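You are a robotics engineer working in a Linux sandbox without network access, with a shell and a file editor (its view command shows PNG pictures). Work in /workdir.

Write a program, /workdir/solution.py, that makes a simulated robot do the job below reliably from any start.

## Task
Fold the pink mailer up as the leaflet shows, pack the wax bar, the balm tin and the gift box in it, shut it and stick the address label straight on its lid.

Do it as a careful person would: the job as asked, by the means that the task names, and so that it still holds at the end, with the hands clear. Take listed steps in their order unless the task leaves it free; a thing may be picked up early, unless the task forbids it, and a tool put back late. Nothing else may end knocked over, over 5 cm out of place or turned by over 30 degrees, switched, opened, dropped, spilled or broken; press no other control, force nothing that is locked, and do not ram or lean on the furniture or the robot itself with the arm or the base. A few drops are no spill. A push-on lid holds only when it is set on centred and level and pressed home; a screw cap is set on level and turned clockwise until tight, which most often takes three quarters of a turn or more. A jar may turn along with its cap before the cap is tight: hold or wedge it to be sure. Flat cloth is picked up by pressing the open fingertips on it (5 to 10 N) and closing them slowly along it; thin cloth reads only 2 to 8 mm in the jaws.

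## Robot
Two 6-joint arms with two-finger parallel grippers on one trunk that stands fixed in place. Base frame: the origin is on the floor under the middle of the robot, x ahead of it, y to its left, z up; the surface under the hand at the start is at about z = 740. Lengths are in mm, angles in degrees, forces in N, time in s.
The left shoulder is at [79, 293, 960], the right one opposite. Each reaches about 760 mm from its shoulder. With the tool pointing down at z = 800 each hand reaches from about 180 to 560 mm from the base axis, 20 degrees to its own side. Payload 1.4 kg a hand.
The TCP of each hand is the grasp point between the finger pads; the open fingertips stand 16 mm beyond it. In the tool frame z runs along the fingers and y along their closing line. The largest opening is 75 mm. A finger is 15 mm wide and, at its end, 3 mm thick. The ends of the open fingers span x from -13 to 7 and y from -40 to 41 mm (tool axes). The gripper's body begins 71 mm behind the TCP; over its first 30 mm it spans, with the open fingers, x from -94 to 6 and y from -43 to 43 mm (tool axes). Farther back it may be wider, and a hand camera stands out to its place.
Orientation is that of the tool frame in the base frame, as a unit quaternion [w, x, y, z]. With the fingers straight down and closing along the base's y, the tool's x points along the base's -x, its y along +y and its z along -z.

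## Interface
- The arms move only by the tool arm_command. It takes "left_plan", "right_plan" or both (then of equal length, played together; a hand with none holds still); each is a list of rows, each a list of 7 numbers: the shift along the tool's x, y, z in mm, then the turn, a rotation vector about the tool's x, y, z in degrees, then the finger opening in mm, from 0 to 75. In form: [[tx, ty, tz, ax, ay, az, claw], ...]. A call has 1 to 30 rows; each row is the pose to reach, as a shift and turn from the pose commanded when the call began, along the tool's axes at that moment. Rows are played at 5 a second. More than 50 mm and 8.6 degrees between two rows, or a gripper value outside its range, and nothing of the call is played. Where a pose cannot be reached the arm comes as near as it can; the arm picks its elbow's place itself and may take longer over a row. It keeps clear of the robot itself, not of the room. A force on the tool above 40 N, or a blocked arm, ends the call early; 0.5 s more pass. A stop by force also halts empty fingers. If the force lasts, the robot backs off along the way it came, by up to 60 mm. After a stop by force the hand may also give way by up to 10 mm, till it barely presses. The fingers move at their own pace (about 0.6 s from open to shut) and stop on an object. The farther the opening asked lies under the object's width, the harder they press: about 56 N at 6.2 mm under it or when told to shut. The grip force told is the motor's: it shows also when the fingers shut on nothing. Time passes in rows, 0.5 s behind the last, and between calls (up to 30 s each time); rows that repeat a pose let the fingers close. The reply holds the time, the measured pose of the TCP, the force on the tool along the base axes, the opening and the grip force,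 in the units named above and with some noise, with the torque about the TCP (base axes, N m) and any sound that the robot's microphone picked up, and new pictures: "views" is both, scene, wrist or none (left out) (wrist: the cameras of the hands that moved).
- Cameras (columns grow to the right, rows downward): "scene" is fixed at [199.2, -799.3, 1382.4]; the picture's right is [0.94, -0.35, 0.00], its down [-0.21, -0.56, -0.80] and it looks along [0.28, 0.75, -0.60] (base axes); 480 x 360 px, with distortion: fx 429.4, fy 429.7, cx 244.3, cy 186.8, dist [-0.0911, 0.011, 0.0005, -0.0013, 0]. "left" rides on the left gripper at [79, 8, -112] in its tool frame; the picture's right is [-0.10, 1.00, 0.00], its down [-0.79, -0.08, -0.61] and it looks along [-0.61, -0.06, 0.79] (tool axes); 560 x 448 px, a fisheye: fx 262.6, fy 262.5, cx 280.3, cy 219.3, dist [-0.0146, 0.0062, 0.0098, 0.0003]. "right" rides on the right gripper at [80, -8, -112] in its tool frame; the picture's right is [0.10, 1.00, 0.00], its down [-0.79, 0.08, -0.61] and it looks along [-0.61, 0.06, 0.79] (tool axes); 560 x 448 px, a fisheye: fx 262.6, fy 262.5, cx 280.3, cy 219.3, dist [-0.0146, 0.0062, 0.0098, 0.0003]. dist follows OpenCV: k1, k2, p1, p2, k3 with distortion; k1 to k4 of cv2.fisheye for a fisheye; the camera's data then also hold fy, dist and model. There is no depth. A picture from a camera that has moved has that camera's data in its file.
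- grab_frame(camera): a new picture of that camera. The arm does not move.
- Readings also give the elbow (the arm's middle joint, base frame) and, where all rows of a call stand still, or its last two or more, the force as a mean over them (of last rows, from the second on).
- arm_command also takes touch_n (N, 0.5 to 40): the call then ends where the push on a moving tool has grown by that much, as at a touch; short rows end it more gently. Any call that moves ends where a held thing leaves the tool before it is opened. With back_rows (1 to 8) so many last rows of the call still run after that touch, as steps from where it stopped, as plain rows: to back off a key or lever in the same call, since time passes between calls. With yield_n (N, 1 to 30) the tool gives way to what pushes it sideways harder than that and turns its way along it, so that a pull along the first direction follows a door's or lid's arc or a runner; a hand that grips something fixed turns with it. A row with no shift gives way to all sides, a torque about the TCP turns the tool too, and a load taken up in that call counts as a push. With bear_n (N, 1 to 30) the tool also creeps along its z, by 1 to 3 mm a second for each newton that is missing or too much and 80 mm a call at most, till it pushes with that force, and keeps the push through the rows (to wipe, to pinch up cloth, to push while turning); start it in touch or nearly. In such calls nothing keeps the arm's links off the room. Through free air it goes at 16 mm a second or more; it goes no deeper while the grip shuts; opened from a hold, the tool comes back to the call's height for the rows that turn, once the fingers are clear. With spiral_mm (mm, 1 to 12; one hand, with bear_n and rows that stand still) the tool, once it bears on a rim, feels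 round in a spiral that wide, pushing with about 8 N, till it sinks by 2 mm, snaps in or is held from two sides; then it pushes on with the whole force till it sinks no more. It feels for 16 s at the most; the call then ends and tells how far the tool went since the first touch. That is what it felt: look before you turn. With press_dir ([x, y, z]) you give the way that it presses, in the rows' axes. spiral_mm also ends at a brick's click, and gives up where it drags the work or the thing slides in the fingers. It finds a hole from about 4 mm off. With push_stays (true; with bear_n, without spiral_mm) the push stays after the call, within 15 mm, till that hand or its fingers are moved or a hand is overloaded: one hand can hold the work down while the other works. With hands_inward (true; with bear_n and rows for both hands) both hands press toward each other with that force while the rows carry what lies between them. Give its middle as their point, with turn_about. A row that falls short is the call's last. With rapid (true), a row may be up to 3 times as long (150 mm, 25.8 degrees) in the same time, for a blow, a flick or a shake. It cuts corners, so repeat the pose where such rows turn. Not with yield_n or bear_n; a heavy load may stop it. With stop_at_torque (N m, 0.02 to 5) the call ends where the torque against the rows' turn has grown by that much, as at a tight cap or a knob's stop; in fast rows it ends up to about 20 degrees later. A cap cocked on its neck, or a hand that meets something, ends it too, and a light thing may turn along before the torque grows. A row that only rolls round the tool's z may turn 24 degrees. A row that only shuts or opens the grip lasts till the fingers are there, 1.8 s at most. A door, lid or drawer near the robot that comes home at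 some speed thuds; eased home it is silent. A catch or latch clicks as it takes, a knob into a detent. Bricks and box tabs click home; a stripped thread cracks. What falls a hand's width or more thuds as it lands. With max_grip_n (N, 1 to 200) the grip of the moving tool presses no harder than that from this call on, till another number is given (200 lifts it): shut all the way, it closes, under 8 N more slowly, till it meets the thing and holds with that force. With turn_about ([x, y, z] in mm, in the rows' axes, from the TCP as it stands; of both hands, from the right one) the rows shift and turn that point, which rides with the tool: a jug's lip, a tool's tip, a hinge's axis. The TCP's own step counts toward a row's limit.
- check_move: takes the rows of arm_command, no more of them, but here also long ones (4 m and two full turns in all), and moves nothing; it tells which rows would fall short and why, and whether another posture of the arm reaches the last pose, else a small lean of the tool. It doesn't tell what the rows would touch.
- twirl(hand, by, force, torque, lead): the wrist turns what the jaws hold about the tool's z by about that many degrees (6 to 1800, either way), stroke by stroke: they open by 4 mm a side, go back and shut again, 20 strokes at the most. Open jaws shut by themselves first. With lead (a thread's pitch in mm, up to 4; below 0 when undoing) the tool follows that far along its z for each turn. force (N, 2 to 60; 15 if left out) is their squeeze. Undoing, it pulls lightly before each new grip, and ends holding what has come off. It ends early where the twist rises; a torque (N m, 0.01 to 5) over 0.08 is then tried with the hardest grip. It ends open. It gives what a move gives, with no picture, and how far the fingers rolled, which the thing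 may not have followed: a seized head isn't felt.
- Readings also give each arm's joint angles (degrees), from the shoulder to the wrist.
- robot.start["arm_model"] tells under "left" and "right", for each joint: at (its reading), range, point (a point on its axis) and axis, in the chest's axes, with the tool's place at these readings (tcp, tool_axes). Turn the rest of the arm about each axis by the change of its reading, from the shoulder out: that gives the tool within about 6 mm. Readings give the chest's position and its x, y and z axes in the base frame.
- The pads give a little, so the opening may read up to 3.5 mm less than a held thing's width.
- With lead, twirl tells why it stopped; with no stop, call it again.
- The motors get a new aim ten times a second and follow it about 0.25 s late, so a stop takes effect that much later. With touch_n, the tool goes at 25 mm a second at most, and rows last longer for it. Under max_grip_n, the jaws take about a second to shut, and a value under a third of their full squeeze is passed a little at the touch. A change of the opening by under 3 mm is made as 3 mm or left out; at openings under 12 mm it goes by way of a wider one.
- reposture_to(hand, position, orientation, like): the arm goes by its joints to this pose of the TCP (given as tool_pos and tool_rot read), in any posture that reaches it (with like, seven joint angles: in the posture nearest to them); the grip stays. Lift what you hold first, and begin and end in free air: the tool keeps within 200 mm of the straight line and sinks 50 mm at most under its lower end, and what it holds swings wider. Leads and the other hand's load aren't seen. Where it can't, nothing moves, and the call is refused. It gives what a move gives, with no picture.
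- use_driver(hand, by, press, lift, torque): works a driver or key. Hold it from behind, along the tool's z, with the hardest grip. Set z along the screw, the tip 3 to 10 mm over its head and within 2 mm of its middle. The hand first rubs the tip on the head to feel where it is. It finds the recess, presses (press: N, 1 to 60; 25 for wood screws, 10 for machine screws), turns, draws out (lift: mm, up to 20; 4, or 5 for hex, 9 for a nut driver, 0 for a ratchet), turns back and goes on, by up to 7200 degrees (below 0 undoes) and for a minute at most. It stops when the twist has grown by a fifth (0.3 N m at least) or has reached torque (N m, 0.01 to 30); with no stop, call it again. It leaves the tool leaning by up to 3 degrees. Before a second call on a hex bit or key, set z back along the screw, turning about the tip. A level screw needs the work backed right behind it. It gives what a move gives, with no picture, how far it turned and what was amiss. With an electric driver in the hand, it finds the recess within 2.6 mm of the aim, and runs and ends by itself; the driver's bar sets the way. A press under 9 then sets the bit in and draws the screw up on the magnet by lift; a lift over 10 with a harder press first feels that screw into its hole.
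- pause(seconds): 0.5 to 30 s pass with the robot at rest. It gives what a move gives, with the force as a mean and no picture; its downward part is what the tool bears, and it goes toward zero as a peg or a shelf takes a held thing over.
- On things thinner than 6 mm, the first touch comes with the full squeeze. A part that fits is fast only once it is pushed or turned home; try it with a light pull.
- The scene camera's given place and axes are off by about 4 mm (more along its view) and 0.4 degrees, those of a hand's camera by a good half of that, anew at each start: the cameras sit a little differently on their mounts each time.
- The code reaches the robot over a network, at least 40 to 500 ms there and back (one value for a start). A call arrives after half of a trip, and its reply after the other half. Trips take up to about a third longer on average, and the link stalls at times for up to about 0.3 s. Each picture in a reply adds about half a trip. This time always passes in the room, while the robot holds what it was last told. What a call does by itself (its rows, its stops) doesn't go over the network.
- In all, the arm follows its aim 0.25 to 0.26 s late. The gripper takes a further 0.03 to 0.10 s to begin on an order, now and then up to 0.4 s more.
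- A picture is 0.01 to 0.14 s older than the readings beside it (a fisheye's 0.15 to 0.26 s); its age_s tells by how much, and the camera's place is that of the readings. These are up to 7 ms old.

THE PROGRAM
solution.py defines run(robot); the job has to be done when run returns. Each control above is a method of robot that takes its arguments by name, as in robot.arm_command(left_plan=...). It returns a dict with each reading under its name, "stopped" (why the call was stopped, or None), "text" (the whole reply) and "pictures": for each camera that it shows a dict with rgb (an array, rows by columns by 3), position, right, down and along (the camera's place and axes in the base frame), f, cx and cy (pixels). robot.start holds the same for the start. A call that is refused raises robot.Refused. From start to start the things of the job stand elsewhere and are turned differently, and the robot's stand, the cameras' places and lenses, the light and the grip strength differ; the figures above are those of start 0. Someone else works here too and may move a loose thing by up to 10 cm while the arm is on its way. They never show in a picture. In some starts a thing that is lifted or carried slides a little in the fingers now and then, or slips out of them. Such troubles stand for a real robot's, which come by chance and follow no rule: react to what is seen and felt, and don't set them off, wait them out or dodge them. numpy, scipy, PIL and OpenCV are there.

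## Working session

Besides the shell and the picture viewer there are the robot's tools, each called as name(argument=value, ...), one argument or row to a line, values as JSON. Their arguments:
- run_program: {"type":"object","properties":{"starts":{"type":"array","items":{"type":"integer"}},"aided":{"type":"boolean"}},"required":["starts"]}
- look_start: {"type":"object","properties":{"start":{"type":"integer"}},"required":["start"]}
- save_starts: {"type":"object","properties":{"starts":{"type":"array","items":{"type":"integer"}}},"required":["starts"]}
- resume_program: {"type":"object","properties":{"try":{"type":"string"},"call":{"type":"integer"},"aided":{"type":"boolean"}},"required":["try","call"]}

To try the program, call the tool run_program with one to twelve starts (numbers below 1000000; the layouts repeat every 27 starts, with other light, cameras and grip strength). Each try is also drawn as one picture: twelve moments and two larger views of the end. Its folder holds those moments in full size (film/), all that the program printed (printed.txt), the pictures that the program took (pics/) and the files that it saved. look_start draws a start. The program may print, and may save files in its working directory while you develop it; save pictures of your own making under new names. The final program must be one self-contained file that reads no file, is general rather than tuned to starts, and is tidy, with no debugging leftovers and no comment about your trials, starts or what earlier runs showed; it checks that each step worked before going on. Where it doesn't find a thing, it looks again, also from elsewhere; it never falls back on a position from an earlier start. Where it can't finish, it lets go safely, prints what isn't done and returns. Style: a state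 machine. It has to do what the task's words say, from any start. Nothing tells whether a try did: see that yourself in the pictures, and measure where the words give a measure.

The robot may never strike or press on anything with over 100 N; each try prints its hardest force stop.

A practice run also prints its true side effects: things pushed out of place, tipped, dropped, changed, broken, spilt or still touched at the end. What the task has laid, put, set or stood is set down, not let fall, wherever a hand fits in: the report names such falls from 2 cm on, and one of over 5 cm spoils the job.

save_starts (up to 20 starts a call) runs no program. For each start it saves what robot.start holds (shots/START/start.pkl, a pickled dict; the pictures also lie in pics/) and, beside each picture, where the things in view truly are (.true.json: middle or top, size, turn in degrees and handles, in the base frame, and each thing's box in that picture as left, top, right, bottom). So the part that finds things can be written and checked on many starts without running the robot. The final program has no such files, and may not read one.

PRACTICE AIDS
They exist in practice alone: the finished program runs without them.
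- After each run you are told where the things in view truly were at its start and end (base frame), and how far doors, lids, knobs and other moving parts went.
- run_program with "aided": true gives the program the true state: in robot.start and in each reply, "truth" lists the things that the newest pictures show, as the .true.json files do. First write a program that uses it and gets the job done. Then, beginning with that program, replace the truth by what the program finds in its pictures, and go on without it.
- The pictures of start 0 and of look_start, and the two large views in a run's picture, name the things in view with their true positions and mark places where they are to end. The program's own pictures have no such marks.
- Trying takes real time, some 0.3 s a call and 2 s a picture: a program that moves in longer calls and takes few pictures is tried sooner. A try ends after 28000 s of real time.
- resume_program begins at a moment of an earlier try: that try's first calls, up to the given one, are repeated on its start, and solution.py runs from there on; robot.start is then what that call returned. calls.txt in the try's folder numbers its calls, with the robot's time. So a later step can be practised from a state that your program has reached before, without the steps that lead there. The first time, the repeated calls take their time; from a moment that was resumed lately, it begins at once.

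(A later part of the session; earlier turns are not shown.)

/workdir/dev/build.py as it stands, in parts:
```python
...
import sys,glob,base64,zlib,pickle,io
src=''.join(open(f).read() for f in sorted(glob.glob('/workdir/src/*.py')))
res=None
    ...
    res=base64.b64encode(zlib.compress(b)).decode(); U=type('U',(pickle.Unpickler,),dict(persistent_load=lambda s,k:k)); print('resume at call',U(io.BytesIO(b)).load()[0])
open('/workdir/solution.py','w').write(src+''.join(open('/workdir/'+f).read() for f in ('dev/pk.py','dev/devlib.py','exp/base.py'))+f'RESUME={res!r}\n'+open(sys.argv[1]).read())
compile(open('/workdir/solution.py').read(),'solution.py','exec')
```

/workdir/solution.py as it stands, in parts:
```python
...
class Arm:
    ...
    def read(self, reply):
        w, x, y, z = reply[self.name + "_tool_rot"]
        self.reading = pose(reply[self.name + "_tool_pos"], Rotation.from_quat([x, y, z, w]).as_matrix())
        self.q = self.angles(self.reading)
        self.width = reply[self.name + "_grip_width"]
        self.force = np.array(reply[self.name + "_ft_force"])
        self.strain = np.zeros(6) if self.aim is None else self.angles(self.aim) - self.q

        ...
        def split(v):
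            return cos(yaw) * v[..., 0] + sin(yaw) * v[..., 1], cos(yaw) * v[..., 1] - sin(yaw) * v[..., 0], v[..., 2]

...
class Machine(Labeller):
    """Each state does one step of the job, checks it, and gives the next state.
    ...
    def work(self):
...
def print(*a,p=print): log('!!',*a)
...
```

```bash
cd /workdir && cat dev/devlib.py && cat src/60_fold.py
```

```text
# ---- development only
import pickle, base64, zlib, time, traceback, json
np.set_printoptions(precision=1,suppress=True,linewidth=220)
_LOG=open('log.txt','w')
def log(*a,print=print):
    print(*[round(float(x),2) if isinstance(x,(float,np.floating)) else x for x in a],file=_LOG,flush=True)
NAMES={'front wall':'front','back wall':'back','lid':'lid','tuck flap':'tuck'}
for _s in('left','right'):
    for _a,_b in(('front ear',)*2,('back ear',)*2,('lid wing','wing'),('outer wall','outer'),('wall top','top'),('inner wall','inner')): NAMES[f'{_s} {_a}']=f'{_s} {_b}'
class Rec:
    def __init__(s,robot,n=0):
        s.r=robot; s.start=robot.start; s.Refused=robot.Refused; s.n=n; s.truth={}; s.ang={}; s.job=None; s.fresh=[]; s.take(robot.start); s.pics=[]
    def take(s,r):
        s.fresh=[]
        for t in r.get('truth',[]):
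            s.truth[t['name']]=t; k=NAMES.get(t['name'][12:])
            if k: s.ang[k]=t['now']; s.fresh.append(k)
        for w in('front','back'):
            for k in [k for k in s.fresh if k.endswith(w+' ear')][:1]:
                if w not in s.fresh:
                    a=np.array(s.truth['pink mailer '+k]['axis'])*(1 if k[0]=='l' else -1); s.ang[w]=float(atan2(abs(a[2]),np.sign(a[0])*np.hypot(a[0],a[1]))); s.fresh.append(w); s.truth.pop(f'pink mailer {w} wall',0)
    def __getattr__(s,n):
        def f(**kw):
            try: r=getattr(s.r,n)(**kw)
            finally: s.n+=1
            s.take(r)
            for l in r['text'].split('\n'):
                if l and not l.startswith(('clock','left_','right_','chest','taken','stops so')) and 'joints allow' not in l: log('  !',s.n,l)
            for c,p in r['pictures'].items():
                j=s.job
                s.pics.append(dict(n=s.n,cam=c,pic=p,truth=dict(s.truth),ang=dict(s.ang),fresh=s.fresh,state=j and dumps(state_of(j))))
            return r
        return f
def state_of(j):
    d={k:v for k,v in j.__dict__.items() if k not in('robot','left','right','arms','reply','interrupted','step')}
    d['_arms']=[dict(a.__dict__) for a in j.arms]; return d
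def mark(j,name):
    import os
    while os.path.exists(f'state_{name}.pkl'): name+='+'
    open(f'state_{name}.pkl','wb').write(dumps((j.robot.n,state_of(j),j.robot.truth,j.robot.ang))); log('== mark',name,j.robot.n,'t',j.reply.get('clock'))
def short(k): return ''.join(w[0].upper() for w in k.split()) if ' ' in k else k
def show(j,tag='',pic=None):
    r=j.robot
    for c in (pic or '').split(): r.grab_frame(camera=c)
    m=r.truth.get('pink mailer',{}); B=inverse(j.box)
    log(f'[{r.n}]',tag,m.get('centre'),m.get('yaw',-90)+90,m.get('tilt'),' '.join(f'{short(k)}={r.ang[k]:.0f}' for k in PANELS if k in r.fresh and abs(r.ang[k])>.5),
        '|',*[x for a in j.arms if moved(a) for x in (a.name[0],apply(B@a.tool,TIP),apply(B@a.tool,TIP)-apply(B@a.goal,TIP),'F',B[:3,:3]@a.force,f'w{a.width}')])
def run(robot):
    t0=time.time()
    if RESUME:
        n,st,truth,ang=loads(zlib.decompress(base64.b64decode(RESUME))); rec=Rec(robot,n); rec.truth={**truth,**rec.truth}; rec.ang={**ang,**rec.ang}
        j=Job.__new__(Job); j.arms=[Arm.__new__(Arm),Arm.__new__(Arm)]; j.left,j.right=j.arms
        for a,d in zip(j.arms,st.pop('_arms')): a.__dict__.update(d)
        j.__dict__.update(st); j.robot=rec; j.reply=robot.start
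    else:
        rec=Rec(robot); j=Job(rec)
    rec.job=j
    try: experiment(j)
    except Exception: log("".join([l for l in traceback.format_exc().splitlines(True) if "~~" not in l and "^^" not in l][-5:])); print("CRASH")
    mark(j,'end'); log('real',time.time()-t0,'cpu',time.process_time(),'pics',len(rec.pics))
    pickle.dump(rec.pics,open('pics.pkl','wb'))
_LAST={}; DRY=0
def moved(a):
    p=np.r_[apply(a.tool,TIP),a.aim[:3,3],a.width]; m=np.abs(p-_LAST.get(a.name,0)).max()>1.5
    if m: _LAST[a.name]=p
    return m
class Aided:
    """truth in place of the tracker"""
    verbose=1; clicks=0
    def roomiest(j,arm,way,*ch,**kw):
        try: b=super().roomiest(arm,way,*ch,**kw)
        except Trouble:
            for c in list(itertools.product(*ch))[:2]: log('   ',c,why(j,arm,way(*c)))
            raise
        w=why(j,arm,way(*b)); nm=way.__qualname__.split('.')[1]
        if (w and w[0][0]<6) or (nm!='reach' and b!=tuple(c[0] for c in ch)): log('   ',nm,b,w)
        return b
    def observe(j,*arms,tag=''):
        r=j.robot; seen={}
        for a in arms:
            j.look(a); seen.update({k:t for n,t in r.truth.items() for k in [NAMES.get(n[12:])] if k in r.fresh})
        if not arms: seen={k:t for n,t in r.truth.items() for k in [NAMES.get(n[12:])] if k in r.fresh}
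        j.angles.update({k:t['now'] for k,t in seen.items()})
        j.angles.update({k:r.ang[k] for k in('front','back')})
        for k,t in seen.items():
            par=PANELS[k][0]
            if par not in seen and par[-5:]=='outer' and len(seen)>2:
                B=true_box({n:u for n,u in seen.items() if not(n.startswith(par[:-5]) and n[-3:] in('top','ner'))},j.angles); q=apply(inverse(B),t['pivot'])
                j.angles[par]=r.ang[par]=atan2(q[2]-1.5,abs(q[1])-93.3); log('  (derived',par,j.angles[par])
        if not hasattr(j,'gauge'): j.gauge=j.box0@inverse(true_box({NAMES[n[12:]]:t for n,t in j.true0.items() if n[12:] in NAMES},{}))
        if len(seen)>2: j.box=j.gauge@true_box(seen,j.angles)
        log(f'[{r.n}] seen',tag,j.box[:2,3],heading(j.box),' '.join(f'{short(k)}={j.angles[k]:.0f}' for k in PANELS if (k in seen or k in('front','back')) and abs(j.angles[k])>.5))
    def true_at(j,name):
        t=j.robot.truth[name]; return j.gauge@on_table(*t['centre'][:2],t['yaw'],t['foot_top_z'][0])
    def show_wares(j):
        for w in WARES: a=inverse(j.box)@j.true_at(w.name); log('    ',w.name,a[:3,3],heading(a),j.robot.truth[w.name]['tilt'])
    def note(j,tag=''):
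        tag=I(tag) if isinstance(tag,tuple) and not isinstance(tag[0],str) else tag
        r=j.robot; B=inverse(j.box); last=_LAST.setdefault('ang',{}); ch=[k for k in PANELS if k in r.fresh and abs(r.ang[k]-last.get(k,0))>(.35 if k in('front','back') else 2)]; last.update({k:r.ang[k] for k in ch})
        m=r.truth.get('pink mailer',{}); m=(m.get('centre'),m.get('yaw',-90)+90,m.get('tilt'))
        log(f'[{r.n}]',tag,*(m if m!=_LAST.get('m') else ()),' '.join(f'{short(k)}={r.ang[k]:.{int(k in ("front","back"))}f}' for k in ch),'|',
            *[x for a in j.arms if moved(a) for x in (a.name[0],I(apply(B@a.tool,TIP)),I(apply(B@a.tool,TIP)-apply(B@a.goal,TIP)),'F'+I(B[:3,:3]@a.force),f'w{a.width:.0f}')]); _LAST['m']=m
        for w in WARES:
            t=r.truth.get(w.name)
            if t and m[0] is not None:
                p=apply(inverse(on_table(*m[0][:2],m[1])),t['centre'])
                if np.abs(p[:2]).max()<80 and p[2]<30 and np.abs(p-_LAST.get(w.name,999)).max()>2.5: _LAST[w.name]=p; log('      ware',w.name[:4],I(p),t['tilt'])
def I(v): return '('+','.join(str(int(round(x))) for x in v)+')'
def true_box(seen,angles):
    P=panel_poses(pose(),angles); a=[];b=[]
    for k,t in seen.items():
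        _,p,ax,o=PANELS[k]; p=p.copy()
        if 'ear' in k: p[0]=89*np.sign(o[0,0])
        if 'wing' in k: p[0]=175
        a.append(apply(P[k],p)[:2]); b.append(t['pivot'][:2])
    a,b=np.array(a)@[1,1j],np.array(b)@[1,1j]; w=np.sum((b-b.mean())*np.conj(a-a.mean())); w/=abs(w); c=b.mean()-w*a.mean()
    return on_table(c.real,c.imag,np.angle(w,deg=True))
def why(j,arm,stops):
    an=dict(j.angles); op=arm.opening; o=j.other(arm); out=[]
    for i,s in enumerate(stops):
        an.update(s.angles); op=op if s.opening is None else s.opening; S=arm_solids(arm,s.tool,op); M=mailer_solids(j.box,an); F={k:S.pop(k) for k in list(S) if k[:3] in('tip','fin')}
        q=arm.motor_angles(s.tool); e=np.r_[np.minimum(q-arm.limits[:,0],arm.limits[:,1]-q),q[2]-arm.crook-14]
        g1=gap({**S,**F},{**{'o '+k:v for k,v in arm_solids(o,o.goal,o.opening).items()},**PLATFORM}); g2=gap(S,{**M,**TABLE,**j.things}); g3=gap(F,{**{k:v for k,v in M.items() if k not in s.angles and apply(v[1],v[0].middle)[2]>745},**j.things})
        out+=[(round(3*(e.min()-3)),'joint',int(e.argmin()),i),(round(g1[0]-8),*g1[1:],i),(round(g2[0]),*g2[1:],i),(round(g3[0]+6),*g3[1:],i)]
    seen={}
    for x in sorted(out,key=lambda x:x[0]): seen.setdefault(x[1:3],x)
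    return [x for x in seen.values() if x[0]<12][:3]
Arm.held={}
Arm.holding=False

# ---------------------------------------------------------------- folding

TOE = np.array([-6.0, 0.0, 15.2])       # the fingertip's corner on its slanted side
HEEL = np.array([6.0, 0.0, 15.2])       # and that on its straight side
PALM = np.array([6.0, 0.0, -71.0])      # the edge of the hand's body between the fingers
CREASE_TORQUE = 1.2                     # N mm for each mm of a crease that is being folded
PIN_FORCE = 23
FRONT_PEAK = 146                        # creased so far, the front wall stays upright
EAR_PEAK = 135
ROLLING = np.transpose([                # a side wall's roll; the finger's radius and lean, the opening, the effort
    (10, 48, 45, 0, 1), (25, 48, 45, 60, 1), (45, 48, 40, 72, 1), (70, 47, 33, 74, 1),
    (95, 46, 22, 66, 1), (120, 46, 10, 53, 1), (142, 47, 2, 42, 0.6)])


def springs_back_to(angle):
    return 0.56 * max(angle - 12.5, 0)


class Flap:
    """A flat flap, and how a finger raises it: one corner of its tip lifts the edge, the other slips in under it.

    A row holds the flap's angle, the finger's distance from the crease, the hand's twist, pitch and lean,
    the share of the force that acts along the flap, and the opening.
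    """

    def __init__(self, name, across, yaw, length, force, *rows):
        self.name, self.across, self.yaw, self.length, self.force = name, across, yaw, length, force
        self.finger = np.sign(np.cross(Z, PANELS[name][2]) @ turn(Z, yaw)[:3, 1])
        self.table = 0.0        # the height at which the finger has felt the table
        lift = atan2(7.5, length)
        self.landing = (0, length + 8, -8, 0, 6, 0, 60)
        self.lifting = [(0.7 * lift, length, -8, 25, 6, 1, 60), (lift, length, -8, 35, 35, 1, 60),
                        (lift, length, 8, 35, 35, 0.9, 60)]
        self.rows = rows


def front_wall(arm):
    return Flap("front", arm.side * 45, -arm.side * 90, WALL, 9.0,
                (20, 65, 8, 38, 38, 0.9, 60), (35, 62, 4, 40, 38, 0.6, 60), (50, 58, 0, 42, 35, 0.3, 60),
                (70, 54, 0, 45, 25, 0, 30))


def back_ear(arm):
    return Flap(arm.name + " back ear", 82, 0, EAR, 5.5,
                (22, 51.5, 8, 35, 38, 0.65, 60), (38, 49, 4, 35, 38, 0.45, 60), (55, 44, 0, 35, 32, 0.15, 60),
                (75, 38, 0, 25, 20, 0, 30), *[(angle, 36, 0, 20, 10, 0, 20) for angle in (95, 115, EAR_PEAK)])


def side_wall(arm):
    return Flap(arm.name + " outer", 0, 0, SIDE_FLAP, 4.2,
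                (11, 133, 8, 35, 42, 0.8, 60), (19, 127, 4, 30, 55, 0.4, 60), (28, 115, 0, 25, 65, 0, 50),
                (40, 100, 0, 25, 65, 0, 50), (55, 96, 0, 25, 58, 0, 50),
                *[(angle, 96, 0, 25, 50, 0, 60) for angle in (70, 85, 96)])


def finished_wall(arm):
    return {f"{arm.name} {part}": 90 for part in ("outer", "top", "inner", "front ear", "back ear")}


class Folder(Finder):

    def along(self, *direction):
        return self.box[:3, :3] @ direction

    def on_panel(self, name, angle, radius, across, **others):
        """A point on a panel's outer face at some fold, the way out from the crease, and the way it folds."""
        _, point, axis, _ = PANELS[name]
        at = panel_poses(self.box, {**self.angles, **others, name: angle})[name]
        out = np.cross(Z, axis)
        return apply(at, point + across * np.abs(axis) + radius * out - CARD / 2 * Z), at[:3, :3] @ out, at[:3, 2]

    def pushing(self, name, angle, radius, across, attitude, opening=None, edgewise=0.0, effort=1.0, **others):
        """The stop at which a hand holds a panel at an angle, against its crease."""
        point, out, onward = self.on_panel(name, angle, radius, across, **others)
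        _, _, axis, outline = PANELS[name]
        force = effort * CREASE_TORQUE * np.ptp(outline @ axis) * min(angle / 12.5, 1) / radius
        return Stop(pose(point, self.box[:3, :3]) @ attitude, opening, force * onward - edgewise * out,
                    {**others, name: angle})

    def pin(self, arm, places):
        """Hold the mailer down with the open fingertips."""
        def way(y, yaw, pitch):
            return [Stop(self.hand((51, arm.side * y, CARD + 7 * sin(pitch)), -arm.side * yaw, pitch), 60)]

        stop, = way(*self.roomiest(arm, way, places, (90, 65, 45), (45, 35, 25, 15, 8)))
        self.reach(arm, self.reachable(arm, shift(z=80) @ stop.tool), stop.opening)
        self.move(arm, stop)
        self.press(arm, -PIN_FORCE * Z)
        arm.holding = "floor"

    def unpin(self, *arms, rise=90.0):
        for arm in arms:
            arm.holding = None
        self.together({arm: [Stop(arm.tool), shift(z=8) @ arm.tool] for arm in arms}, stride=3)
        self.together({arm: [self.reachable(arm, shift(z=rise) @ arm.goal)] for arm in arms})

    def drag(self, target):
        """Slide the flat blank with the fingertips of both hands."""
        def hold(arm, box, yaw, y, lean):
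            return box @ hand_pose((0, arm.side * y, CARD + 2), -arm.side * yaw, 12, arm.side * lean)

        ways, holds = {}, {}
        for arm in self.arms:
            choice = self.roomiest(arm, lambda *choice: [Stop(hold(arm, box, *choice), 0) for box in (self.box, target)],
                                   (15, 45, 70), (140, 120, 105), (0, 15))
            first, last, holds[arm] = [hold(arm, box, *choice) for box in (self.box, target, pose())]
            self.reach(arm, shift(z=40) @ first, 0)
            way = apply(last, TIP) - apply(first, TIP)
            push = 3.7 * way / max(np.linalg.norm(way), 4) - 7 * Z
            ways[arm] = [first, *[Stop(first, push=-7 * Z)] * 2, Stop(first, push=push), Stop(last, push=push)]
        self.together(ways, stride=8, twist=2)
        self.steer({arm: way[-1:] * 4 for arm, way in ways.items()}, leeway=40)
        left, right = [apply(arm.tool, TIP) for arm in self.arms]
        self.box = on_table(*left[:2], atan2(*(left - right)[1::-1]) - 90) @ shift(y=-apply(holds[self.left], TIP)[1])
        self.note('dragged')
        self.unpin(*self.arms)

    def slide(self, arm, target):
        """Move the blank by its raised front wall."""
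        wall = self.angles["front"]

        def way(pitch):
            upright = hand_pose((-HALF_DEPTH, arm.side * 30, 45), -arm.side * 90, pitch)
            return [Stop(self.box @ turn(Y, wall - 90, PANELS["front"][1]) @ upright, 36, angles={"front": wall})]

        grasp, = way(*self.roomiest(arm, way, (30, 20, 40)))
        self.reach(arm, grasp.tool @ shift(z=-45), 36)
        self.move(arm, grasp)
        self.grip(arm, 0, max_grip_n=45)
        self.holds(arm, "front", 1, 5)
        self.carry(target)
        self.let_go(arm)

    def under(self, flap, angle, radius, twist, pitch, lean, share, opening, effort=1.0, down=0.0):
        """The stop of a hand for a row of a flap."""
        attitude = hand_pose((0, 0, flap.table), flap.yaw + flap.finger * twist, pitch, -flap.finger * lean,
                             TOE + flap.finger * opening / 2 * Y)
        stop = self.pushing(flap.name, angle, radius, flap.across, attitude, opening,
                            share * flap.force * (1 + 0.12 * min(self.attempt, 2)), effort)
        stop.push -= down * Z
        return stop

    def scoop(self, arm, flap):
        """Fold a flap up from the table; where it stands ajar, the finger joins its way there."""
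        raised, pinning = self.angles.get(flap.name, 0), self.other(arm)
        if flap.length * sin(raised) < 8:
            self.lift_edge(arm, flap)
            rows = flap.rows
        else:
            rows = [(*row[:5], 0.7 * row[5], row[6], row[0] > raised)
                    for row in (flap.lifting[-1], *flap.rows) if row[0] > 0.7 * raised - 5]
            beside = self.under(flap, rows[0][0], flap.length + 12, *rows[0][2:5], 0, rows[0][6], 0)
            self.reach(arm, self.reachable(arm, shift(z=20) @ beside.tool), beside.opening)
            self.move(arm, beside)
        self.together({arm: [self.under(flap, *row) for row in rows],
                       pinning: [Stop(pinning.goal, push=pinning.push * (row[5], row[5], 1)) for row in rows]},
                      stride=5 + flap.length / 50)
        self.note('over')

    def lift_edge(self, arm, flap):
        """Feel for the table beside a flat flap, push against its edge, and lift it by friction."""
        def toe():
            """How far the fingertip's corner is beyond the flap's edge, and how high."""
            edge, out, _ = self.on_panel(flap.name, 0, flap.length, flap.across)
            return np.array([out, Z]) @ (apply(arm.tool, TOE + flap.finger * arm.width / 2 * Y) - edge)

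        beside = self.under(flap, *flap.landing)
        self.reach(arm, self.reachable(arm, shift(z=40) @ beside.tool), beside.opening)
        self.move(arm, beside, stride=15)
        self.press(arm, -5 * Z)
        if toe()[1] < -8 and not DRY:
            self.table_edge += 15
            raise Trouble("the finger finds no table beside the blank")
        flap.table = np.clip(toe()[1], -5, 6)
        self.press(self.other(arm), max(flap.force - 5.5, 0) * self.on_panel(flap.name, 0, 0, 0)[1] - PIN_FORCE * Z)
        self.move(arm, *[self.under(flap, 0, flap.length - 1, -8, 0, 6, share, 60, down=down) for share, down in (
            (0.3, 5), (0.6, 5), (0.8, 4.5), (1, 4), (1, 3), (1, 2), (1, 2))], stride=3)
        self.note(('toe', round(float(flap.table), 1), *toe().round(1).tolist()))
        if not -20 < toe()[0] < 7.5:
            raise Trouble(f"the finger does not bear on the {flap.name}")
        self.move(arm, *[self.under(flap, *row) for row in flap.lifting], stride=4, twist=2)
        self.note('under')
        if -toe()[0] > (25 if flap.length > WALL else 45):
            raise Trouble(f"the {flap.name} has slipped off the finger")

    def raise_front(self, arm):
        flap = front_wall(arm)
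        self.scoop(arm, flap)
        effort = 1.0
        for angle, tolerance in ((90, 6), (110, 6), (127, 8), (FRONT_PEAK, 2)):
            stop, onward = self.under(flap, angle, 50, 0, 45, 10, 0, 20, effort), self.on_panel("front", angle, 0, 0)[2]
            self.move(arm, stop, stride=6)
            self.note(('front', angle, round(effort, 1)))
            self.insist([arm], onward, 9, tolerance)
            effort *= arm.push @ onward / (stop.push @ onward)
        self.note('peak')
        self.call("pause", seconds=4)
        self.move(arm, *[self.under(flap, angle, 50, 0, 45, 10, 0, 20, 0) for angle in (120, 95, 72)], stride=10)
        self.angles.update({"front": springs_back_to(FRONT_PEAK), "left front ear": -13, "right front ear": -13})
        self.move(arm, shift(z=45) @ arm.goal)

    def fold_front_ear(self, arm):
        """Sweep in an ear that stands free in the air, with the inner face of a finger."""
        name, tilt = arm.name + " front ear", -self.angles["front"]

        def stop(pitch, wedge, angle, radius, opening=24, effort=1.0):
            attitude = turn(Y, -tilt) @ hand_pose((0, 0, 0), 0, pitch - tilt, -arm.side * wedge, HEEL + arm.side * opening / 2 * Y)
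            result = self.pushing(name, angle, radius, -85, attitude, opening, 0, effort)
            result.angles = {name: max(angle, 0)}
            return result

        def way(pitch, wedge):
            wedge = max(wedge, pitch + 10)      # else the other finger catches on the wall
            first = min(self.angles.get(name, 0) - 9, -10)
            return [stop(pitch, wedge, first, EAR + 6, 24, 0), stop(pitch, wedge, first, EAR - 6, 24, 0),
                    stop(pitch, wedge, 10, EAR - 9), stop(pitch, wedge, 35, EAR - 13),
                    *[stop(pitch, np.interp(angle, (35, 95), (wedge, 5)), angle, EAR - 15) for angle in steps(35, EAR_PEAK, 20)]]

        pitch, wedge = self.roomiest(arm, way, (20, 10, 30, 0, 40), (50, 40))
        stops = way(pitch, wedge)
        self.reach(arm, pose(self.along(0, arm.side * 15, 10)) @ stops[0].tool, 24)
        self.move(arm, *stops, stride=8)
        self.note('swept')
        self.insist([arm], self.on_panel(name, EAR_PEAK, 0, 0)[2], 5)
        self.call("pause", seconds=5)
        rest = springs_back_to(EAR_PEAK)
        self.move(arm, *[stop(pitch, 10, angle, EAR - 15, 40, 0) for angle in steps(EAR_PEAK, rest - 12, 20)], stride=12)
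        self.angles[name] = rest
        self.move(arm, Stop(arm.goal @ shift(z=-50), angles={name: rest}))

    def fold_flat_ear(self, arm):
        flap = back_ear(arm)
        self.scoop(arm, flap)
        self.insist([arm], self.on_panel(flap.name, EAR_PEAK, 0, 0)[2], 5)
        self.move(arm, *[self.under(flap, angle, 36, 0, 20, 10, 0, 30, 0) for angle in (115, 90, 62)], stride=10)
        self.angles[flap.name] = springs_back_to(EAR_PEAK)
        self.move(arm, arm.goal @ shift(z=-45))

    def on_ear(self, arm, wall, angle, opening=None, down=0.0):
        """The stop of a hand that holds a wall's ear by the faces, at an angle of that wall."""
        _, point, axis, _ = PANELS[wall]
        return Stop(self.box @ turn(axis, angle - 90, point) @ arm.upright, opening, -down * Z,
                    {wall: angle, f"{arm.name} {wall} ear": 90})

    def take_ear(self, arm, wall):
        """Straddle an ear, however it splays, bring it square and grip it."""
        def way(pitch):
            arm.upright = hand_pose((x, arm.side * EAR_AT, z), 0, pitch)
            grasp = self.on_ear(arm, wall, self.angles.get(wall, 0), 24)
            upright = [self.on_ear(arm, wall, 89, 0)] * (wall == "front")
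            return [*[Stop(pose(part * splay) @ grasp.tool @ shift(z=-back), 40, angles=grasp.angles)
                      for part, back in ((0.8, 40), (0.6, 0))], grasp, *upright]

        x, z, pitches = (28, 33, range(50, 121, 5)) if wall == "back" else (-25, 36, range(15, 41, 5))
        splay = self.along(0, arm.side * EAR * cos(self.angles[f"{arm.name} {wall} ear"]), 0)
        above, astride, grasp, *_ = way(*self.roomiest(arm, way, pitches))
        self.reach(arm, above.tool, above.opening)
        self.move(arm, astride, grasp)
        self.grip(arm, 0, max_grip_n=45)
        self.note('gripped')
        self.holds(arm, "ear", 1, 5)

    def heave(self, arm, wall, angle, down):
        """Turn a wall by the ear that a hand holds, as far as the hand has room."""
        first = self.on_ear(arm, wall, self.angles.get(wall, 0))
        arm.upright = arm.upright @ inverse(first.tool) @ arm.goal
        stops = [self.on_ear(arm, wall, part, None, down) for part in steps(first.angles[wall], angle, 3)]
        stops[1:] = itertools.takewhile(lambda stop: self.leeway(arm, [stop]) > 4, stops[1:])
        self.move(arm, *stops, twist=4)
        self.angles.update(stops[-1].angles)
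        self.note(('heaved', round(self.angles[wall])))
        return self.angles[wall]

    def carry(self, target):
        """Move the mailer by what the hands hold of it."""
        change, lift, self.box = target @ inverse(self.box), shift(z=5), target
        self.together({arm: [lift @ arm.tool, lift @ change @ arm.tool, Stop(change @ arm.tool, push=-2 * Z)]
                       if arm.holding else [arm.goal, self.lookout(arm), self.lookout(arm)]
                       for arm in self.arms}, stride=10, twist=2)
        self.note('carried')

    def hold_ears(self, arm):
        """Stand the fingertips on the floor, and shut them on the ends of both ears of a side."""
        ears = {f"{arm.name} {part}": angle for part, angle in (("front ear", 90), ("back ear", 90), ("outer", 30))}
        outside, astride, low = [self.hand((15, arm.side * y, z), 0, 33) for y, z in ((94, 25), (EAR_AT, 20), (EAR_AT, 6))]
        self.reach(arm, outside @ shift(z=-65), 36)
        self.move(arm, Stop(outside, angles=ears), Stop(astride, 12), stride=12)
        self.move(arm, Stop(astride, 7), low, Stop(low, push=-7 * Z), stride=4)
        self.grip(arm, 0, max_grip_n=45)
        self.note('shut')
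        self.holds(arm, "ears", 1, 6)
        self.press(arm, -12 * Z)
        self.note('firm')

    def holds(self, arm, part, least, most):
        """Check by the opening that the fingers have shut on as much card as they should."""
        arm.holding = part if least <= arm.width <= most or DRY else None
        if not arm.holding:
            raise Trouble(f"the {arm.name} hand has shut on {arm.width:.0f} mm")

    def let_go(self, arm, opening=36, rise=45):
        if arm.holding == "floor":
            return self.unpin(arm)
        arm.holding = None
        self.move(arm, Stop(arm.tool))
        arm.contact = TIP
        self.grip(arm, opening)
        self.move(arm, self.reachable(arm, arm.goal @ shift(z=-rise)))

    def raise_side(self, arm):
        flap = side_wall(arm)
        self.scoop(arm, flap)
        self.move(arm, *[self.under(flap, angle, radius, 0, 25, 60, 0, 60, 0)
                         for angle, radius in ((80, 100), (60, 100), (38, 105), (35, 160))])
        self.angles[flap.name] = springs_back_to(93)

    def roll_side(self, arm):
        """Roll a side wall down over the ears with one finger while the other backs it."""
        side = arm.name

        def stop(outer, roll, pitch=48, most=45):
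            top = np.interp(roll, (0, 25, 100, 160), (0, 13, 65, 80))
            radius, lean, opening, effort = [np.interp(roll, ROLLING[0], values) for values in ROLLING[1:]]
            attitude = hand_pose((0, 0, 0), 0, np.interp(outer, (45, 90), (pitch, 48)),
                                 -arm.side * min(lean + 0.6 * (90 - outer), np.interp(outer, (45, 90), (most, 45))),
                                 (5, -arm.side * opening / 2, 15.2))
            return self.pushing(side + " inner", roll - top, radius, 28, attitude, opening, 0, effort * (roll > rolled),
                                **{side + " outer": outer, side + " top": top})

        def way(*attitude):
            first = stop(raised - 10, 0.8 * rolled, *attitude)
            beside = pose(self.along(0, arm.side * (45 - attitude[1]) / 2.5, 0)) @ first.tool
            return [Stop(beside @ shift(z=-45), first.opening), Stop(beside, angles=first.angles), first,
                    *[stop(outer, rolled + 10, *attitude) for outer in steps(raised, 90, 20)]]

        raised, rolled = self.angles[side + " outer"], min(self.rolled(arm), 110)
        above, *stops = way(*self.roomiest(arm, way, (48, 32, 16), (45, 32, 20)))
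        self.reach(arm, above.tool, above.opening)
        self.move(arm, *stops, stride=12)
        self.note('upright')
        self.move(arm, *[stop(90, roll) for roll in ROLLING[0] if roll > rolled + 12], stride=6)
        self.note('rolled')

    def rolled(self, arm):
        return max(sum(self.angles.get(f"{arm.name} {part}", 0) for part in ("top", "inner")), 0)

    def lock(self, *names):
        self.locked.update(names)
        self.angles.update(dict.fromkeys(names, 90))

    def astride(self, arm, opening):
        """The stop of a hand that has a rolled wall between its fingers and its palm on top."""
        return Stop(self.hand((34, arm.side * (95 - opening / 2), 20), 0, 50), opening, -3 * Z, finished_wall(arm))

    def square_wall(self, arm):
        arm.contact = PALM
        self.move(arm, self.astride(arm, 38), stride=4)
        with suppress(Stopped):
            self.press(arm, -24 * Z)
            self.note('squared')
            self.press(arm, -3 * Z)
        self.move(arm, self.astride(arm, 12), stride=2)

    def pinch_wall(self, arm, load, squeeze):
        """Pinch the rolled wall flat and rock it down, so that its tabs find their slots."""
        self.press(arm, -load * Z)
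        self.grip(arm, 0, max_grip_n=squeeze)
        if not 6 < arm.width < 30 and not DRY:
            raise Trouble(f"the {arm.name} wall is not between the fingers")
        for aside, down in ((0, 16), (2, 25), (-2, 23), (0, 26)):
            self.press(arm, self.along(0, aside, -down))
        self.note('pinched')
        self.clicks += 2 * DRY

    def press_tabs(self, arm):
        """Pinch the wall in various ways till both tabs click; they drop home when the fingers part."""
        for load, squeeze in ((4, 45), (4, 10), (10, 25), (6, 14), (14, 30)) * 2:
            try:
                if self.clicks < 2:
                    self.pinch_wall(arm, load, squeeze)
                self.grip(arm, max(arm.width + 3, 16))
                self.press(arm, -18 * Z)
            except Stopped:         # a jolt; the wall would unroll if it were let go now
                self.move(arm, self.astride(arm, 16), stride=3)
                continue
            self.note(load)
            if self.clicks >= 2:
                return

    def keep_wall(self, arm):
        """Take a wall that has clicked home by its faces."""
        grasp = self.hand((30, arm.side * 89.8, 36), 0, 40)
        if np.linalg.norm(difference(arm.goal, grasp)) > 60:
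            self.reach(arm, grasp @ shift(z=-70), 36)
        self.move(arm, Stop(arm.tool), grasp, stride=6)
        arm.contact = TIP
        self.grip(arm, 0, max_grip_n=45)
        self.press(arm, -8 * Z)
        self.holds(arm, "wall", 6, 12)
```

```bash
cd /workdir && cp -r src bak/src_141 && cat > dev/final.py <<'EOF'
#!/usr/bin/env python3
"""Build the final solution.py."""
import ast, builtins, glob, re, sys
HEAD = '''"""Fold the pink mailer, pack the wax bar, the balm tin and the gift box in it, shut it and label it.

The hands' cameras first calibrate the soft arms on the flat blank. From then on a folded model of the mailer is
fitted to their pictures after each step; every move is planned on it, and it shows whether the step has worked.
The steps are the states of Machine, at the end of this file.
"""
'''
TAIL = '''

def run(robot):
    Machine(robot).work()
'''
s = ''.join(open(f).read() for f in sorted(glob.glob('/workdir/src/*.py')))
s = re.sub(r'^ *(log|self\.note|self\.tracked|self\.located|self\.reached)\(.*\)\n', '', s, flags=re.M)
s = s.replace('        self.clicks += 2 * DRY\n', '').replace(' and not DRY', '').replace(' or DRY', '')
s = HEAD + s + TAIL
assert 'DRY' not in s and 'traceback' not in s and 'truth' not in s
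out = sys.argv[1] if len(sys.argv) > 1 else '/workdir/solution.py'
open(out, 'w').write(s)
tree = ast.parse(s)
loads = [n.id for n in ast.walk(tree) if isinstance(n, ast.Name) and isinstance(n.ctx, ast.Load)]
attrs = [n.attr for n in ast.walk(tree) if isinstance(n, ast.Attribute) and isinstance(n.ctx, ast.Load)]
stored = {n.id for n in ast.walk(tree) if isinstance(n, ast.Name) and not isinstance(n.ctx, ast.Load)}
defs = {n.name for n in ast.walk(tree) if isinstance(n, (ast.FunctionDef, ast.ClassDef))}
args = {n.arg for n in ast.walk(tree) if isinstance(n, ast.arg)}
imported = {(a.asname or a.name) for n in ast.walk(tree) if isinstance(n, (ast.Import, ast.ImportFrom)) for a in n.names}
exc = {n.name for n in ast.walk(tree) if isinstance(n, ast.ExceptHandler)}
print('undefined', set(loads) - stored - defs - args - imported - exc - set(dir(builtins)))
print('unused', {n for n in (stored | defs | imported) - set(loads) - set(attrs) if not n.startswith('_')})
print('unread attributes', {n.attr for n in ast.walk(tree) if isinstance(n, ast.Attribute) and isinstance(n.ctx, ast.Store)} - set(attrs))
own = {n.attr for n in ast.walk(tree) if isinstance(n, ast.Attribute) and isinstance(n.value, ast.Name) and n.value.id in ('self', 'arm') and isinstance(n.ctx, ast.Load)}
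print('unset attributes', own - defs - stored - {n.attr for n in ast.walk(tree) if isinstance(n, ast.Attribute) and isinstance(n.ctx, ast.Store)})
for f in ast.walk(tree):
    if isinstance(f, ast.FunctionDef):
        l = {n.id for n in ast.walk(f) if isinstance(n, ast.Name) and isinstance(n.ctx, ast.Load)}
        st = {n.id for n in ast.walk(f) if isinstance(n, ast.Name) and isinstance(n.ctx, ast.Store)} | {a.arg for a in f.args.args + f.args.kwonlyargs}
        if st - l - {'_', 'self'}: print('unused local', f.name, st - l - {'_', 'self'})
print('lines', s.count('\n'), 'longest', max(map(len, s.split('\n'))), 'over 130:', sum(len(l) > 130 for l in s.split('\n')))
EOF
python3 dev/final.py
```

```text
undefined set()
unused set()
unread attributes set()
unset attributes set()
lines 2640 longest 133 over 130: 7
```

run_program(
  starts=[1000,1001,1002,1003,1004,1005,1006,1007,1008,1009,1010,1011],
  aided=false,
)

```text
start 1000: the program ran to its end; ended at 1232 s after 545 calls; force stops 1, the hardest at 44 N; side effects: none; picture: runs/141_start1000/film.png
truly, at the start (base frame, mm): pink mailer middle [430.0, -45.0, 741.0], turned -74.0 degrees; wax bar middle [477.0, 277.0, 753.0], turned -96.0 degrees; pink mailer inside top [434.0, -44.0, 743.0], turned -74.0 degrees; balm tin middle [389.0, 282.0, 753.0], turned -85.0 degrees; gift box middle [565.0, 272.0, 753.0], turned -89.0 degrees; address label middle [472.0, -365.0, 815.0], turned -92.0 degrees; label feeder middle [510.0, -366.0, 777.0], turned -92.0 degrees; pink mailer right front ear middle [377.0, -180.0, 741.0], turned to -0.0 degrees (shut 90.0, open 0.0); order tray middle [477.0, 277.0, 744.0], turned -93.0 degrees; pink mailer right inner wall middle [483.0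, -235.0, 741.0], turned to 0.0 degrees (shut 90.0, open 0.0); pink mailer right wall top middle [474.0, -201.0, 741.0], turned to 0.0 degrees (shut 90.0, open 0.0); pink mailer right outer wall middle [464.0, -167.0, 741.0], turned to -0.0 degrees (shut 90.0, open 0.0); pink mailer left inner wall middle [376.0, 144.0, 741.0], turned to 0.0 degrees (shut 90.0, open 0.0); pink mailer front wall middle [344.0, -69.0, 741.0], turned to 0.0 degrees (shut 90.0, open 0.0)
truly, at the end (base frame, mm): address label middle [429.0, -32.0, 806.0], turned -90.0 degrees; pink mailer left wall top middle [424.0, 83.0, 807.0], turned to 89.3 degrees (shut 90.0, open 0.0); pink mailer right wall top middle [425.0, -98.0, 806.0], turned to 90.5 degrees (shut 90.0, open 0.0); pink mailer left lid wing middle [425.0, 75.0, 780.0], turned to 89.1 degrees (shut 90.0, open 0.0); pink mailer left outer wall middle [424.0, 86.0, 774.0], turned to 89.6 degrees (shut 90.0, open 0.0); pink mailer right lid wing middle [426.0, -90.0, 780.0], turned to 89.1 degrees (shut 90.0, open 0.0); pink mailer right outer wall middle [425.0, -101.0, 774.0], turned to 89.6 degrees (shut 90.0, open 0.0); pink mailer left inner wall middle [424.0, 79.0, 775.0], turned to 90.1 degrees (shut 90.0, open 0.0); pink mailer right inner wall middle [425.0, -94.0, 774.0], turned to 88.8 degrees (shut 90.0, open 0.0); pink mailer lid middle [425.0, -8.0, 804.0], turned to 91.3 degrees (shut 90.0, open 0.0); pink mailer front wall middle [368.0, -8.0, 774.0], turned to 89.3 degrees (shut 90.0, open 0.0); order tray middle [477.0, 277.0, 744.0], turned -93.0 degrees; label feeder middle [510.0, -366.0, 777.0], turned -92.0 degrees
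truly, parts that move: pink mailer right front ear turns from 90 (shut) to 0 (open) degrees: -0 at the start, -26 to 140.1 on the way, 89.5 at the end; pink mailer right inner wall turns from 90 (shut) to 0 (open) degrees: 0 at the start, 0 to 110.1 on the way, 88.8 at the end; pink mailer right wall top turns from 90 (shut) to 0 (open) degrees: 0 at the start, 0 to 98.1 on the way, 90.5 at the end; pink mailer right outer wall turns from 90 (shut) to 0 (open) degrees: -0 at the start, -0 to 95.6 on the way, 89.6 at the end; pink mailer left inner wall turns from 90 (shut) to 0 (open) degrees: 0 at the start, 0 to 109.8 on the way, 90.1 at the end; pink mailer front wall turns from 90 (shut) to 0 (open) degrees: 0 at the start, 0 to 146 on the way, 89.3 at the end; pink mailer left front ear turns from 90 (shut) to 0 (open) degrees: -0 at the start, -26 to 144.3 on the way, 89.5 at the end; pink mailer right back ear turns from 90 (shut) to 0 (open) degrees: 0 at the start, 0 to 145.8 on the way, 89.5 at the end

start 1001: the program ran to its end; ended at 1347 s after 535 calls; force stops 0; side effects: none; picture: runs/141_start1001/film.png
truly, at the start (base frame, mm): pink mailer middle [358.0, -97.0, 741.0], turned -100.0 degrees; wax bar middle [405.0, 232.0, 753.0], turned -88.0 degrees; pink mailer inside top [362.0, -98.0, 743.0], turned -100.0 degrees; balm tin middle [318.0, 224.0, 753.0], turned -77.0 degrees; gift box middle [493.0, 240.0, 753.0], turned -81.0 degrees; address label middle [403.0, -415.0, 815.0], turned -79.0 degrees; pink mailer right front ear middle [252.0, -195.0, 741.0], turned to -0.0 degrees (shut 90.0, open 0.0); pink mailer front wall middle [270.0, -82.0, 741.0], turned to 0.0 degrees (shut 90.0, open 0.0); pink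 mailer right outer wall middle [336.0, -221.0, 741.0], turned to -0.0 degrees (shut 90.0, open 0.0); pink mailer right wall top middle [330.0, -257.0, 741.0], turned to 0.0 degrees (shut 90.0, open 0.0); pink mailer right inner wall middle [324.0, -291.0, 741.0], turned to 0.0 degrees (shut 90.0, open 0.0); pink mailer right back ear middle [424.0, -225.0, 741.0], turned to 0.0 degrees (shut 90.0, open 0.0); pink mailer back wall middle [445.0, -112.0, 741.0], turned to -0.0 degrees (shut 90.0, open 0.0); pink mailer left front ear middle [291.0, 31.0, 741.0], turned to -0.0 degrees (shut 90.0, open 0.0); pink mailer left outer wall middle [379.0, 27.0, 741.0], turned to -0.0 degrees (shut 90.0, open 0.0); pink mailer left back ear middle [464.0, 1.0, 741.0], turned to 0.0 degrees (shut 90.0, open 0.0)
truly, at the end (base frame, mm): address label middle [432.0, -31.0, 806.0], turned -74.0 degrees; pink mailer right wall top middle [445.0, -97.0, 807.0], turned to 89.7 degrees (shut 90.0, open 0.0); pink mailer left wall top middle [396.0, 77.0, 806.0], turned to 90.5 degrees (shut 90.0, open 0.0); pink mailer right lid wing middle [444.0, -89.0, 780.0], turned to 89.1 degrees (shut 90.0, open 0.0); pink mailer right outer wall middle [446.0, -100.0, 774.0], turned to 89.6 degrees (shut 90.0, open 0.0); pink mailer left lid wing middle [399.0, 70.0, 780.0], turned to 89.1 degrees (shut 90.0, open 0.0); pink mailer left outer wall middle [395.0, 80.0, 774.0], turned to 89.6 degrees (shut 90.0, open 0.0); pink mailer right inner wall middle [444.0, -93.0, 775.0], turned to 89.7 degrees (shut 90.0, open 0.0); pink mailer left inner wall middle [397.0, 74.0, 774.0], turned to 88.9 degrees (shut 90.0, open 0.0); pink mailer lid middle [421.0, -10.0, 804.0], turned to 91.3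 degrees (shut 90.0, open 0.0); order tray middle [405.0, 232.0, 744.0], turned -85.0 degrees; pink mailer front wall middle [366.0, -25.0, 774.0], turned to 89.3 degrees (shut 90.0, open 0.0); label feeder middle [440.0, -408.0, 777.0], turned -79.0 degrees; mailer leaflet middle [785.0, -92.0, 873.0], turned -84.0 degrees
truly, parts that move: pink mailer right front ear turns from 90 (shut) to 0 (open) degrees: -0 at the start, -27.9 to 142.7 on the way, 89.5 at the end; pink mailer front wall turns from 90 (shut) to 0 (open) degrees: 0 at the start, 0 to 147 on the way, 89.3 at the end; pink mailer right outer wall turns from 90 (shut) to 0 (open) degrees: -0 at the start, -0 to 95.4 on the way, 89.6 at the end; pink mailer right wall top turns from 90 (shut) to 0 (open) degrees: 0 at the start, 0 to 98.2 on the way, 89.7 at the end; pink mailer right inner wall turns from 90 (shut) to 0 (open) degrees: 0 at the start, 0 to 109.7 on the way, 89.7 at the end; pink mailer right back ear turns from 90 (shut) to 0 (open) degrees: 0 at the start, 0 to 143.5 on the way, 89.5 at the end; pink mailer back wall turns from 90 (shut) to 0 (open) degrees: -0 at the start, -0 to 91.2 on the way, 91.1 at the end; pink mailer left front ear turns from 90 (shut) to 0 (open) degrees: -0 at the start, -27.9 to 132.9 on the way, 89.5 at the end

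start 1002: the program ran to its end; ended at 1107 s after 566 calls; force stops 0; side effects: none; picture: runs/141_start1002/film.png
truly, at the start (base frame, mm): pink mailer middle [412.0, -94.0, 741.0], turned -110.0 degrees; wax bar middle [451.0, 249.0, 753.0], turned -87.0 degrees; pink mailer inside top [416.0, -95.0, 743.0], turned -110.0 degrees; balm tin middle [363.0, 240.0, 753.0], turned -76.0 degrees; gift box middle [538.0, 258.0, 753.0], turned -80.0 degrees; address label middle [419.0, -426.0, 815.0], turned -83.0 degrees; label feeder middle [457.0, -422.0, 777.0], turned -83.0 degrees; pink mailer right inner wall middle [345.0, -279.0, 741.0], turned to 0.0 degrees (shut 90.0, open 0.0); pink mailer right wall top middle [357.0, -246.0, 741.0], turned to 0.0 degrees (shut 90.0, open 0.0); orange t-shirt middle [611.0, -619.0, 770.0], its own corners (two of the hem, then the upper outer ends) [[623.0, -651.0, 749.0], [629.0, -625.0, 741.0], [698.0, -561.0, 741.0], [512.0, -646.0, 742.0]], the middle of its top edge [595.0, -576.0, 742.0], 22% lying open; order tray middle [451.0, 249.0, 744.0], turned -84.0 degrees; pink mailer right outer wall middle [369.0, -212.0, 741.0], turned to -0.0 degrees (shut 90.0, open 0.0); pink mailer right back ear middle [455.0, -232.0, 741.0], turned to 0.0 degrees (shut 90.0, open 0.0); pink mailer right lid wing middle [542.0, -253.0, 741.0], turned to 0.0 degrees (shut 90.0, open 0.0); pink mailer right front ear middle [290.0, -172.0, 741.0], turned to -0.0 degrees (shut 90.0, open 0.0)
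truly, at the end (base frame, mm): pink mailer middle [434.0, 33.0, 741.0], turned -90.0 degrees; wax bar middle [451.0, 249.0, 753.0], turned -87.0 degrees; pink mailer inside top [438.0, 33.0, 743.0], turned -90.0 degrees; balm tin middle [363.0, 240.0, 753.0], turned -76.0 degrees; gift box middle [538.0, 258.0, 753.0], turned -80.0 degrees; pink mailer right inner wall middle [435.0, -84.0, 820.0], turned to 73.5 degrees (shut 90.0, open 0.0); pink mailer left wall top middle [433.0, 124.0, 806.0], turned to 92.6 degrees (shut 90.0, open 0.0); pink mailer right wall top middle [435.0, -104.0, 794.0], turned to 10.6 degrees (shut 90.0, open 0.0); pink mailer right front ear middle [404.0, -58.0, 772.0], turned to 87.4 degrees (shut 90.0, open 0.0); pink mailer right lid wing middle [516.0, -72.0, 856.0], turned to 0.0 degrees (shut 90.0, open 0.0); pink mailer left inner wall middle [433.0, 120.0, 774.0], turned to 86.7 degrees (shut 90.0, open 0.0); pink mailer right outer wall middle [435.0, -81.0, 766.0], turned to 49.1 degrees (shut 90.0, open 0.0); pink mailer left outer wall middle [433.0, 127.0, 774.0], turned to 89.6 degrees (shut 90.0, open 0.0); pink mailer right back ear middle [466.0, -58.0, 773.0], turned to 86.2 degrees (shut 90.0, open 0.0); pink mailer left front ear middle [402.0, 123.0, 772.0], turned to 89.5 degrees (shut 90.0, open 0.0); pink mailer left lid wing middle [514.0, 140.0, 856.0], turned to 0.3 degrees (shut 90.0, open 0.0)
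truly, parts that move: pink mailer right inner wall turns from 90 (shut) to 0 (open) degrees: 0 at the start, 0 to 123.4 on the way, 73.5 at the end; pink mailer right wall top turns from 90 (shut) to 0 (open) degrees: 0 at the start, -14 to 98.8 on the way, 10.6 at the end; pink mailer right outer wall turns from 90 (shut) to 0 (open) degrees: -0 at the start, -0 to 95.3 on the way, 49.1 at the end; pink mailer right back ear turns from 90 (shut) to 0 (open) degrees: 0 at the start, 0 to 143.1 on the way, 86.2 at the end; pink mailer right lid wing turns from 90 (shut) to 0 (open) degrees: 0 at the start, 0 to 0 on the way, 0 at the end; pink mailer right front ear turns from 90 (shut) to 0 (open) degrees: -0 at the start, -27.9 to 142.9 on the way, 87.4 at the end; pink mailer front wall turns from 90 (shut) to 0 (open) degrees: 0 at the start, 0 to 147.1 on the way, 91.1 at the end; pink mailer back wall turns from 90 (shut) to 0 (open) degrees: -0 at the start, -0 to 91.2 on the way, 89.7 at the end
Trouble while rolling the right wall: the tabs do not click home.
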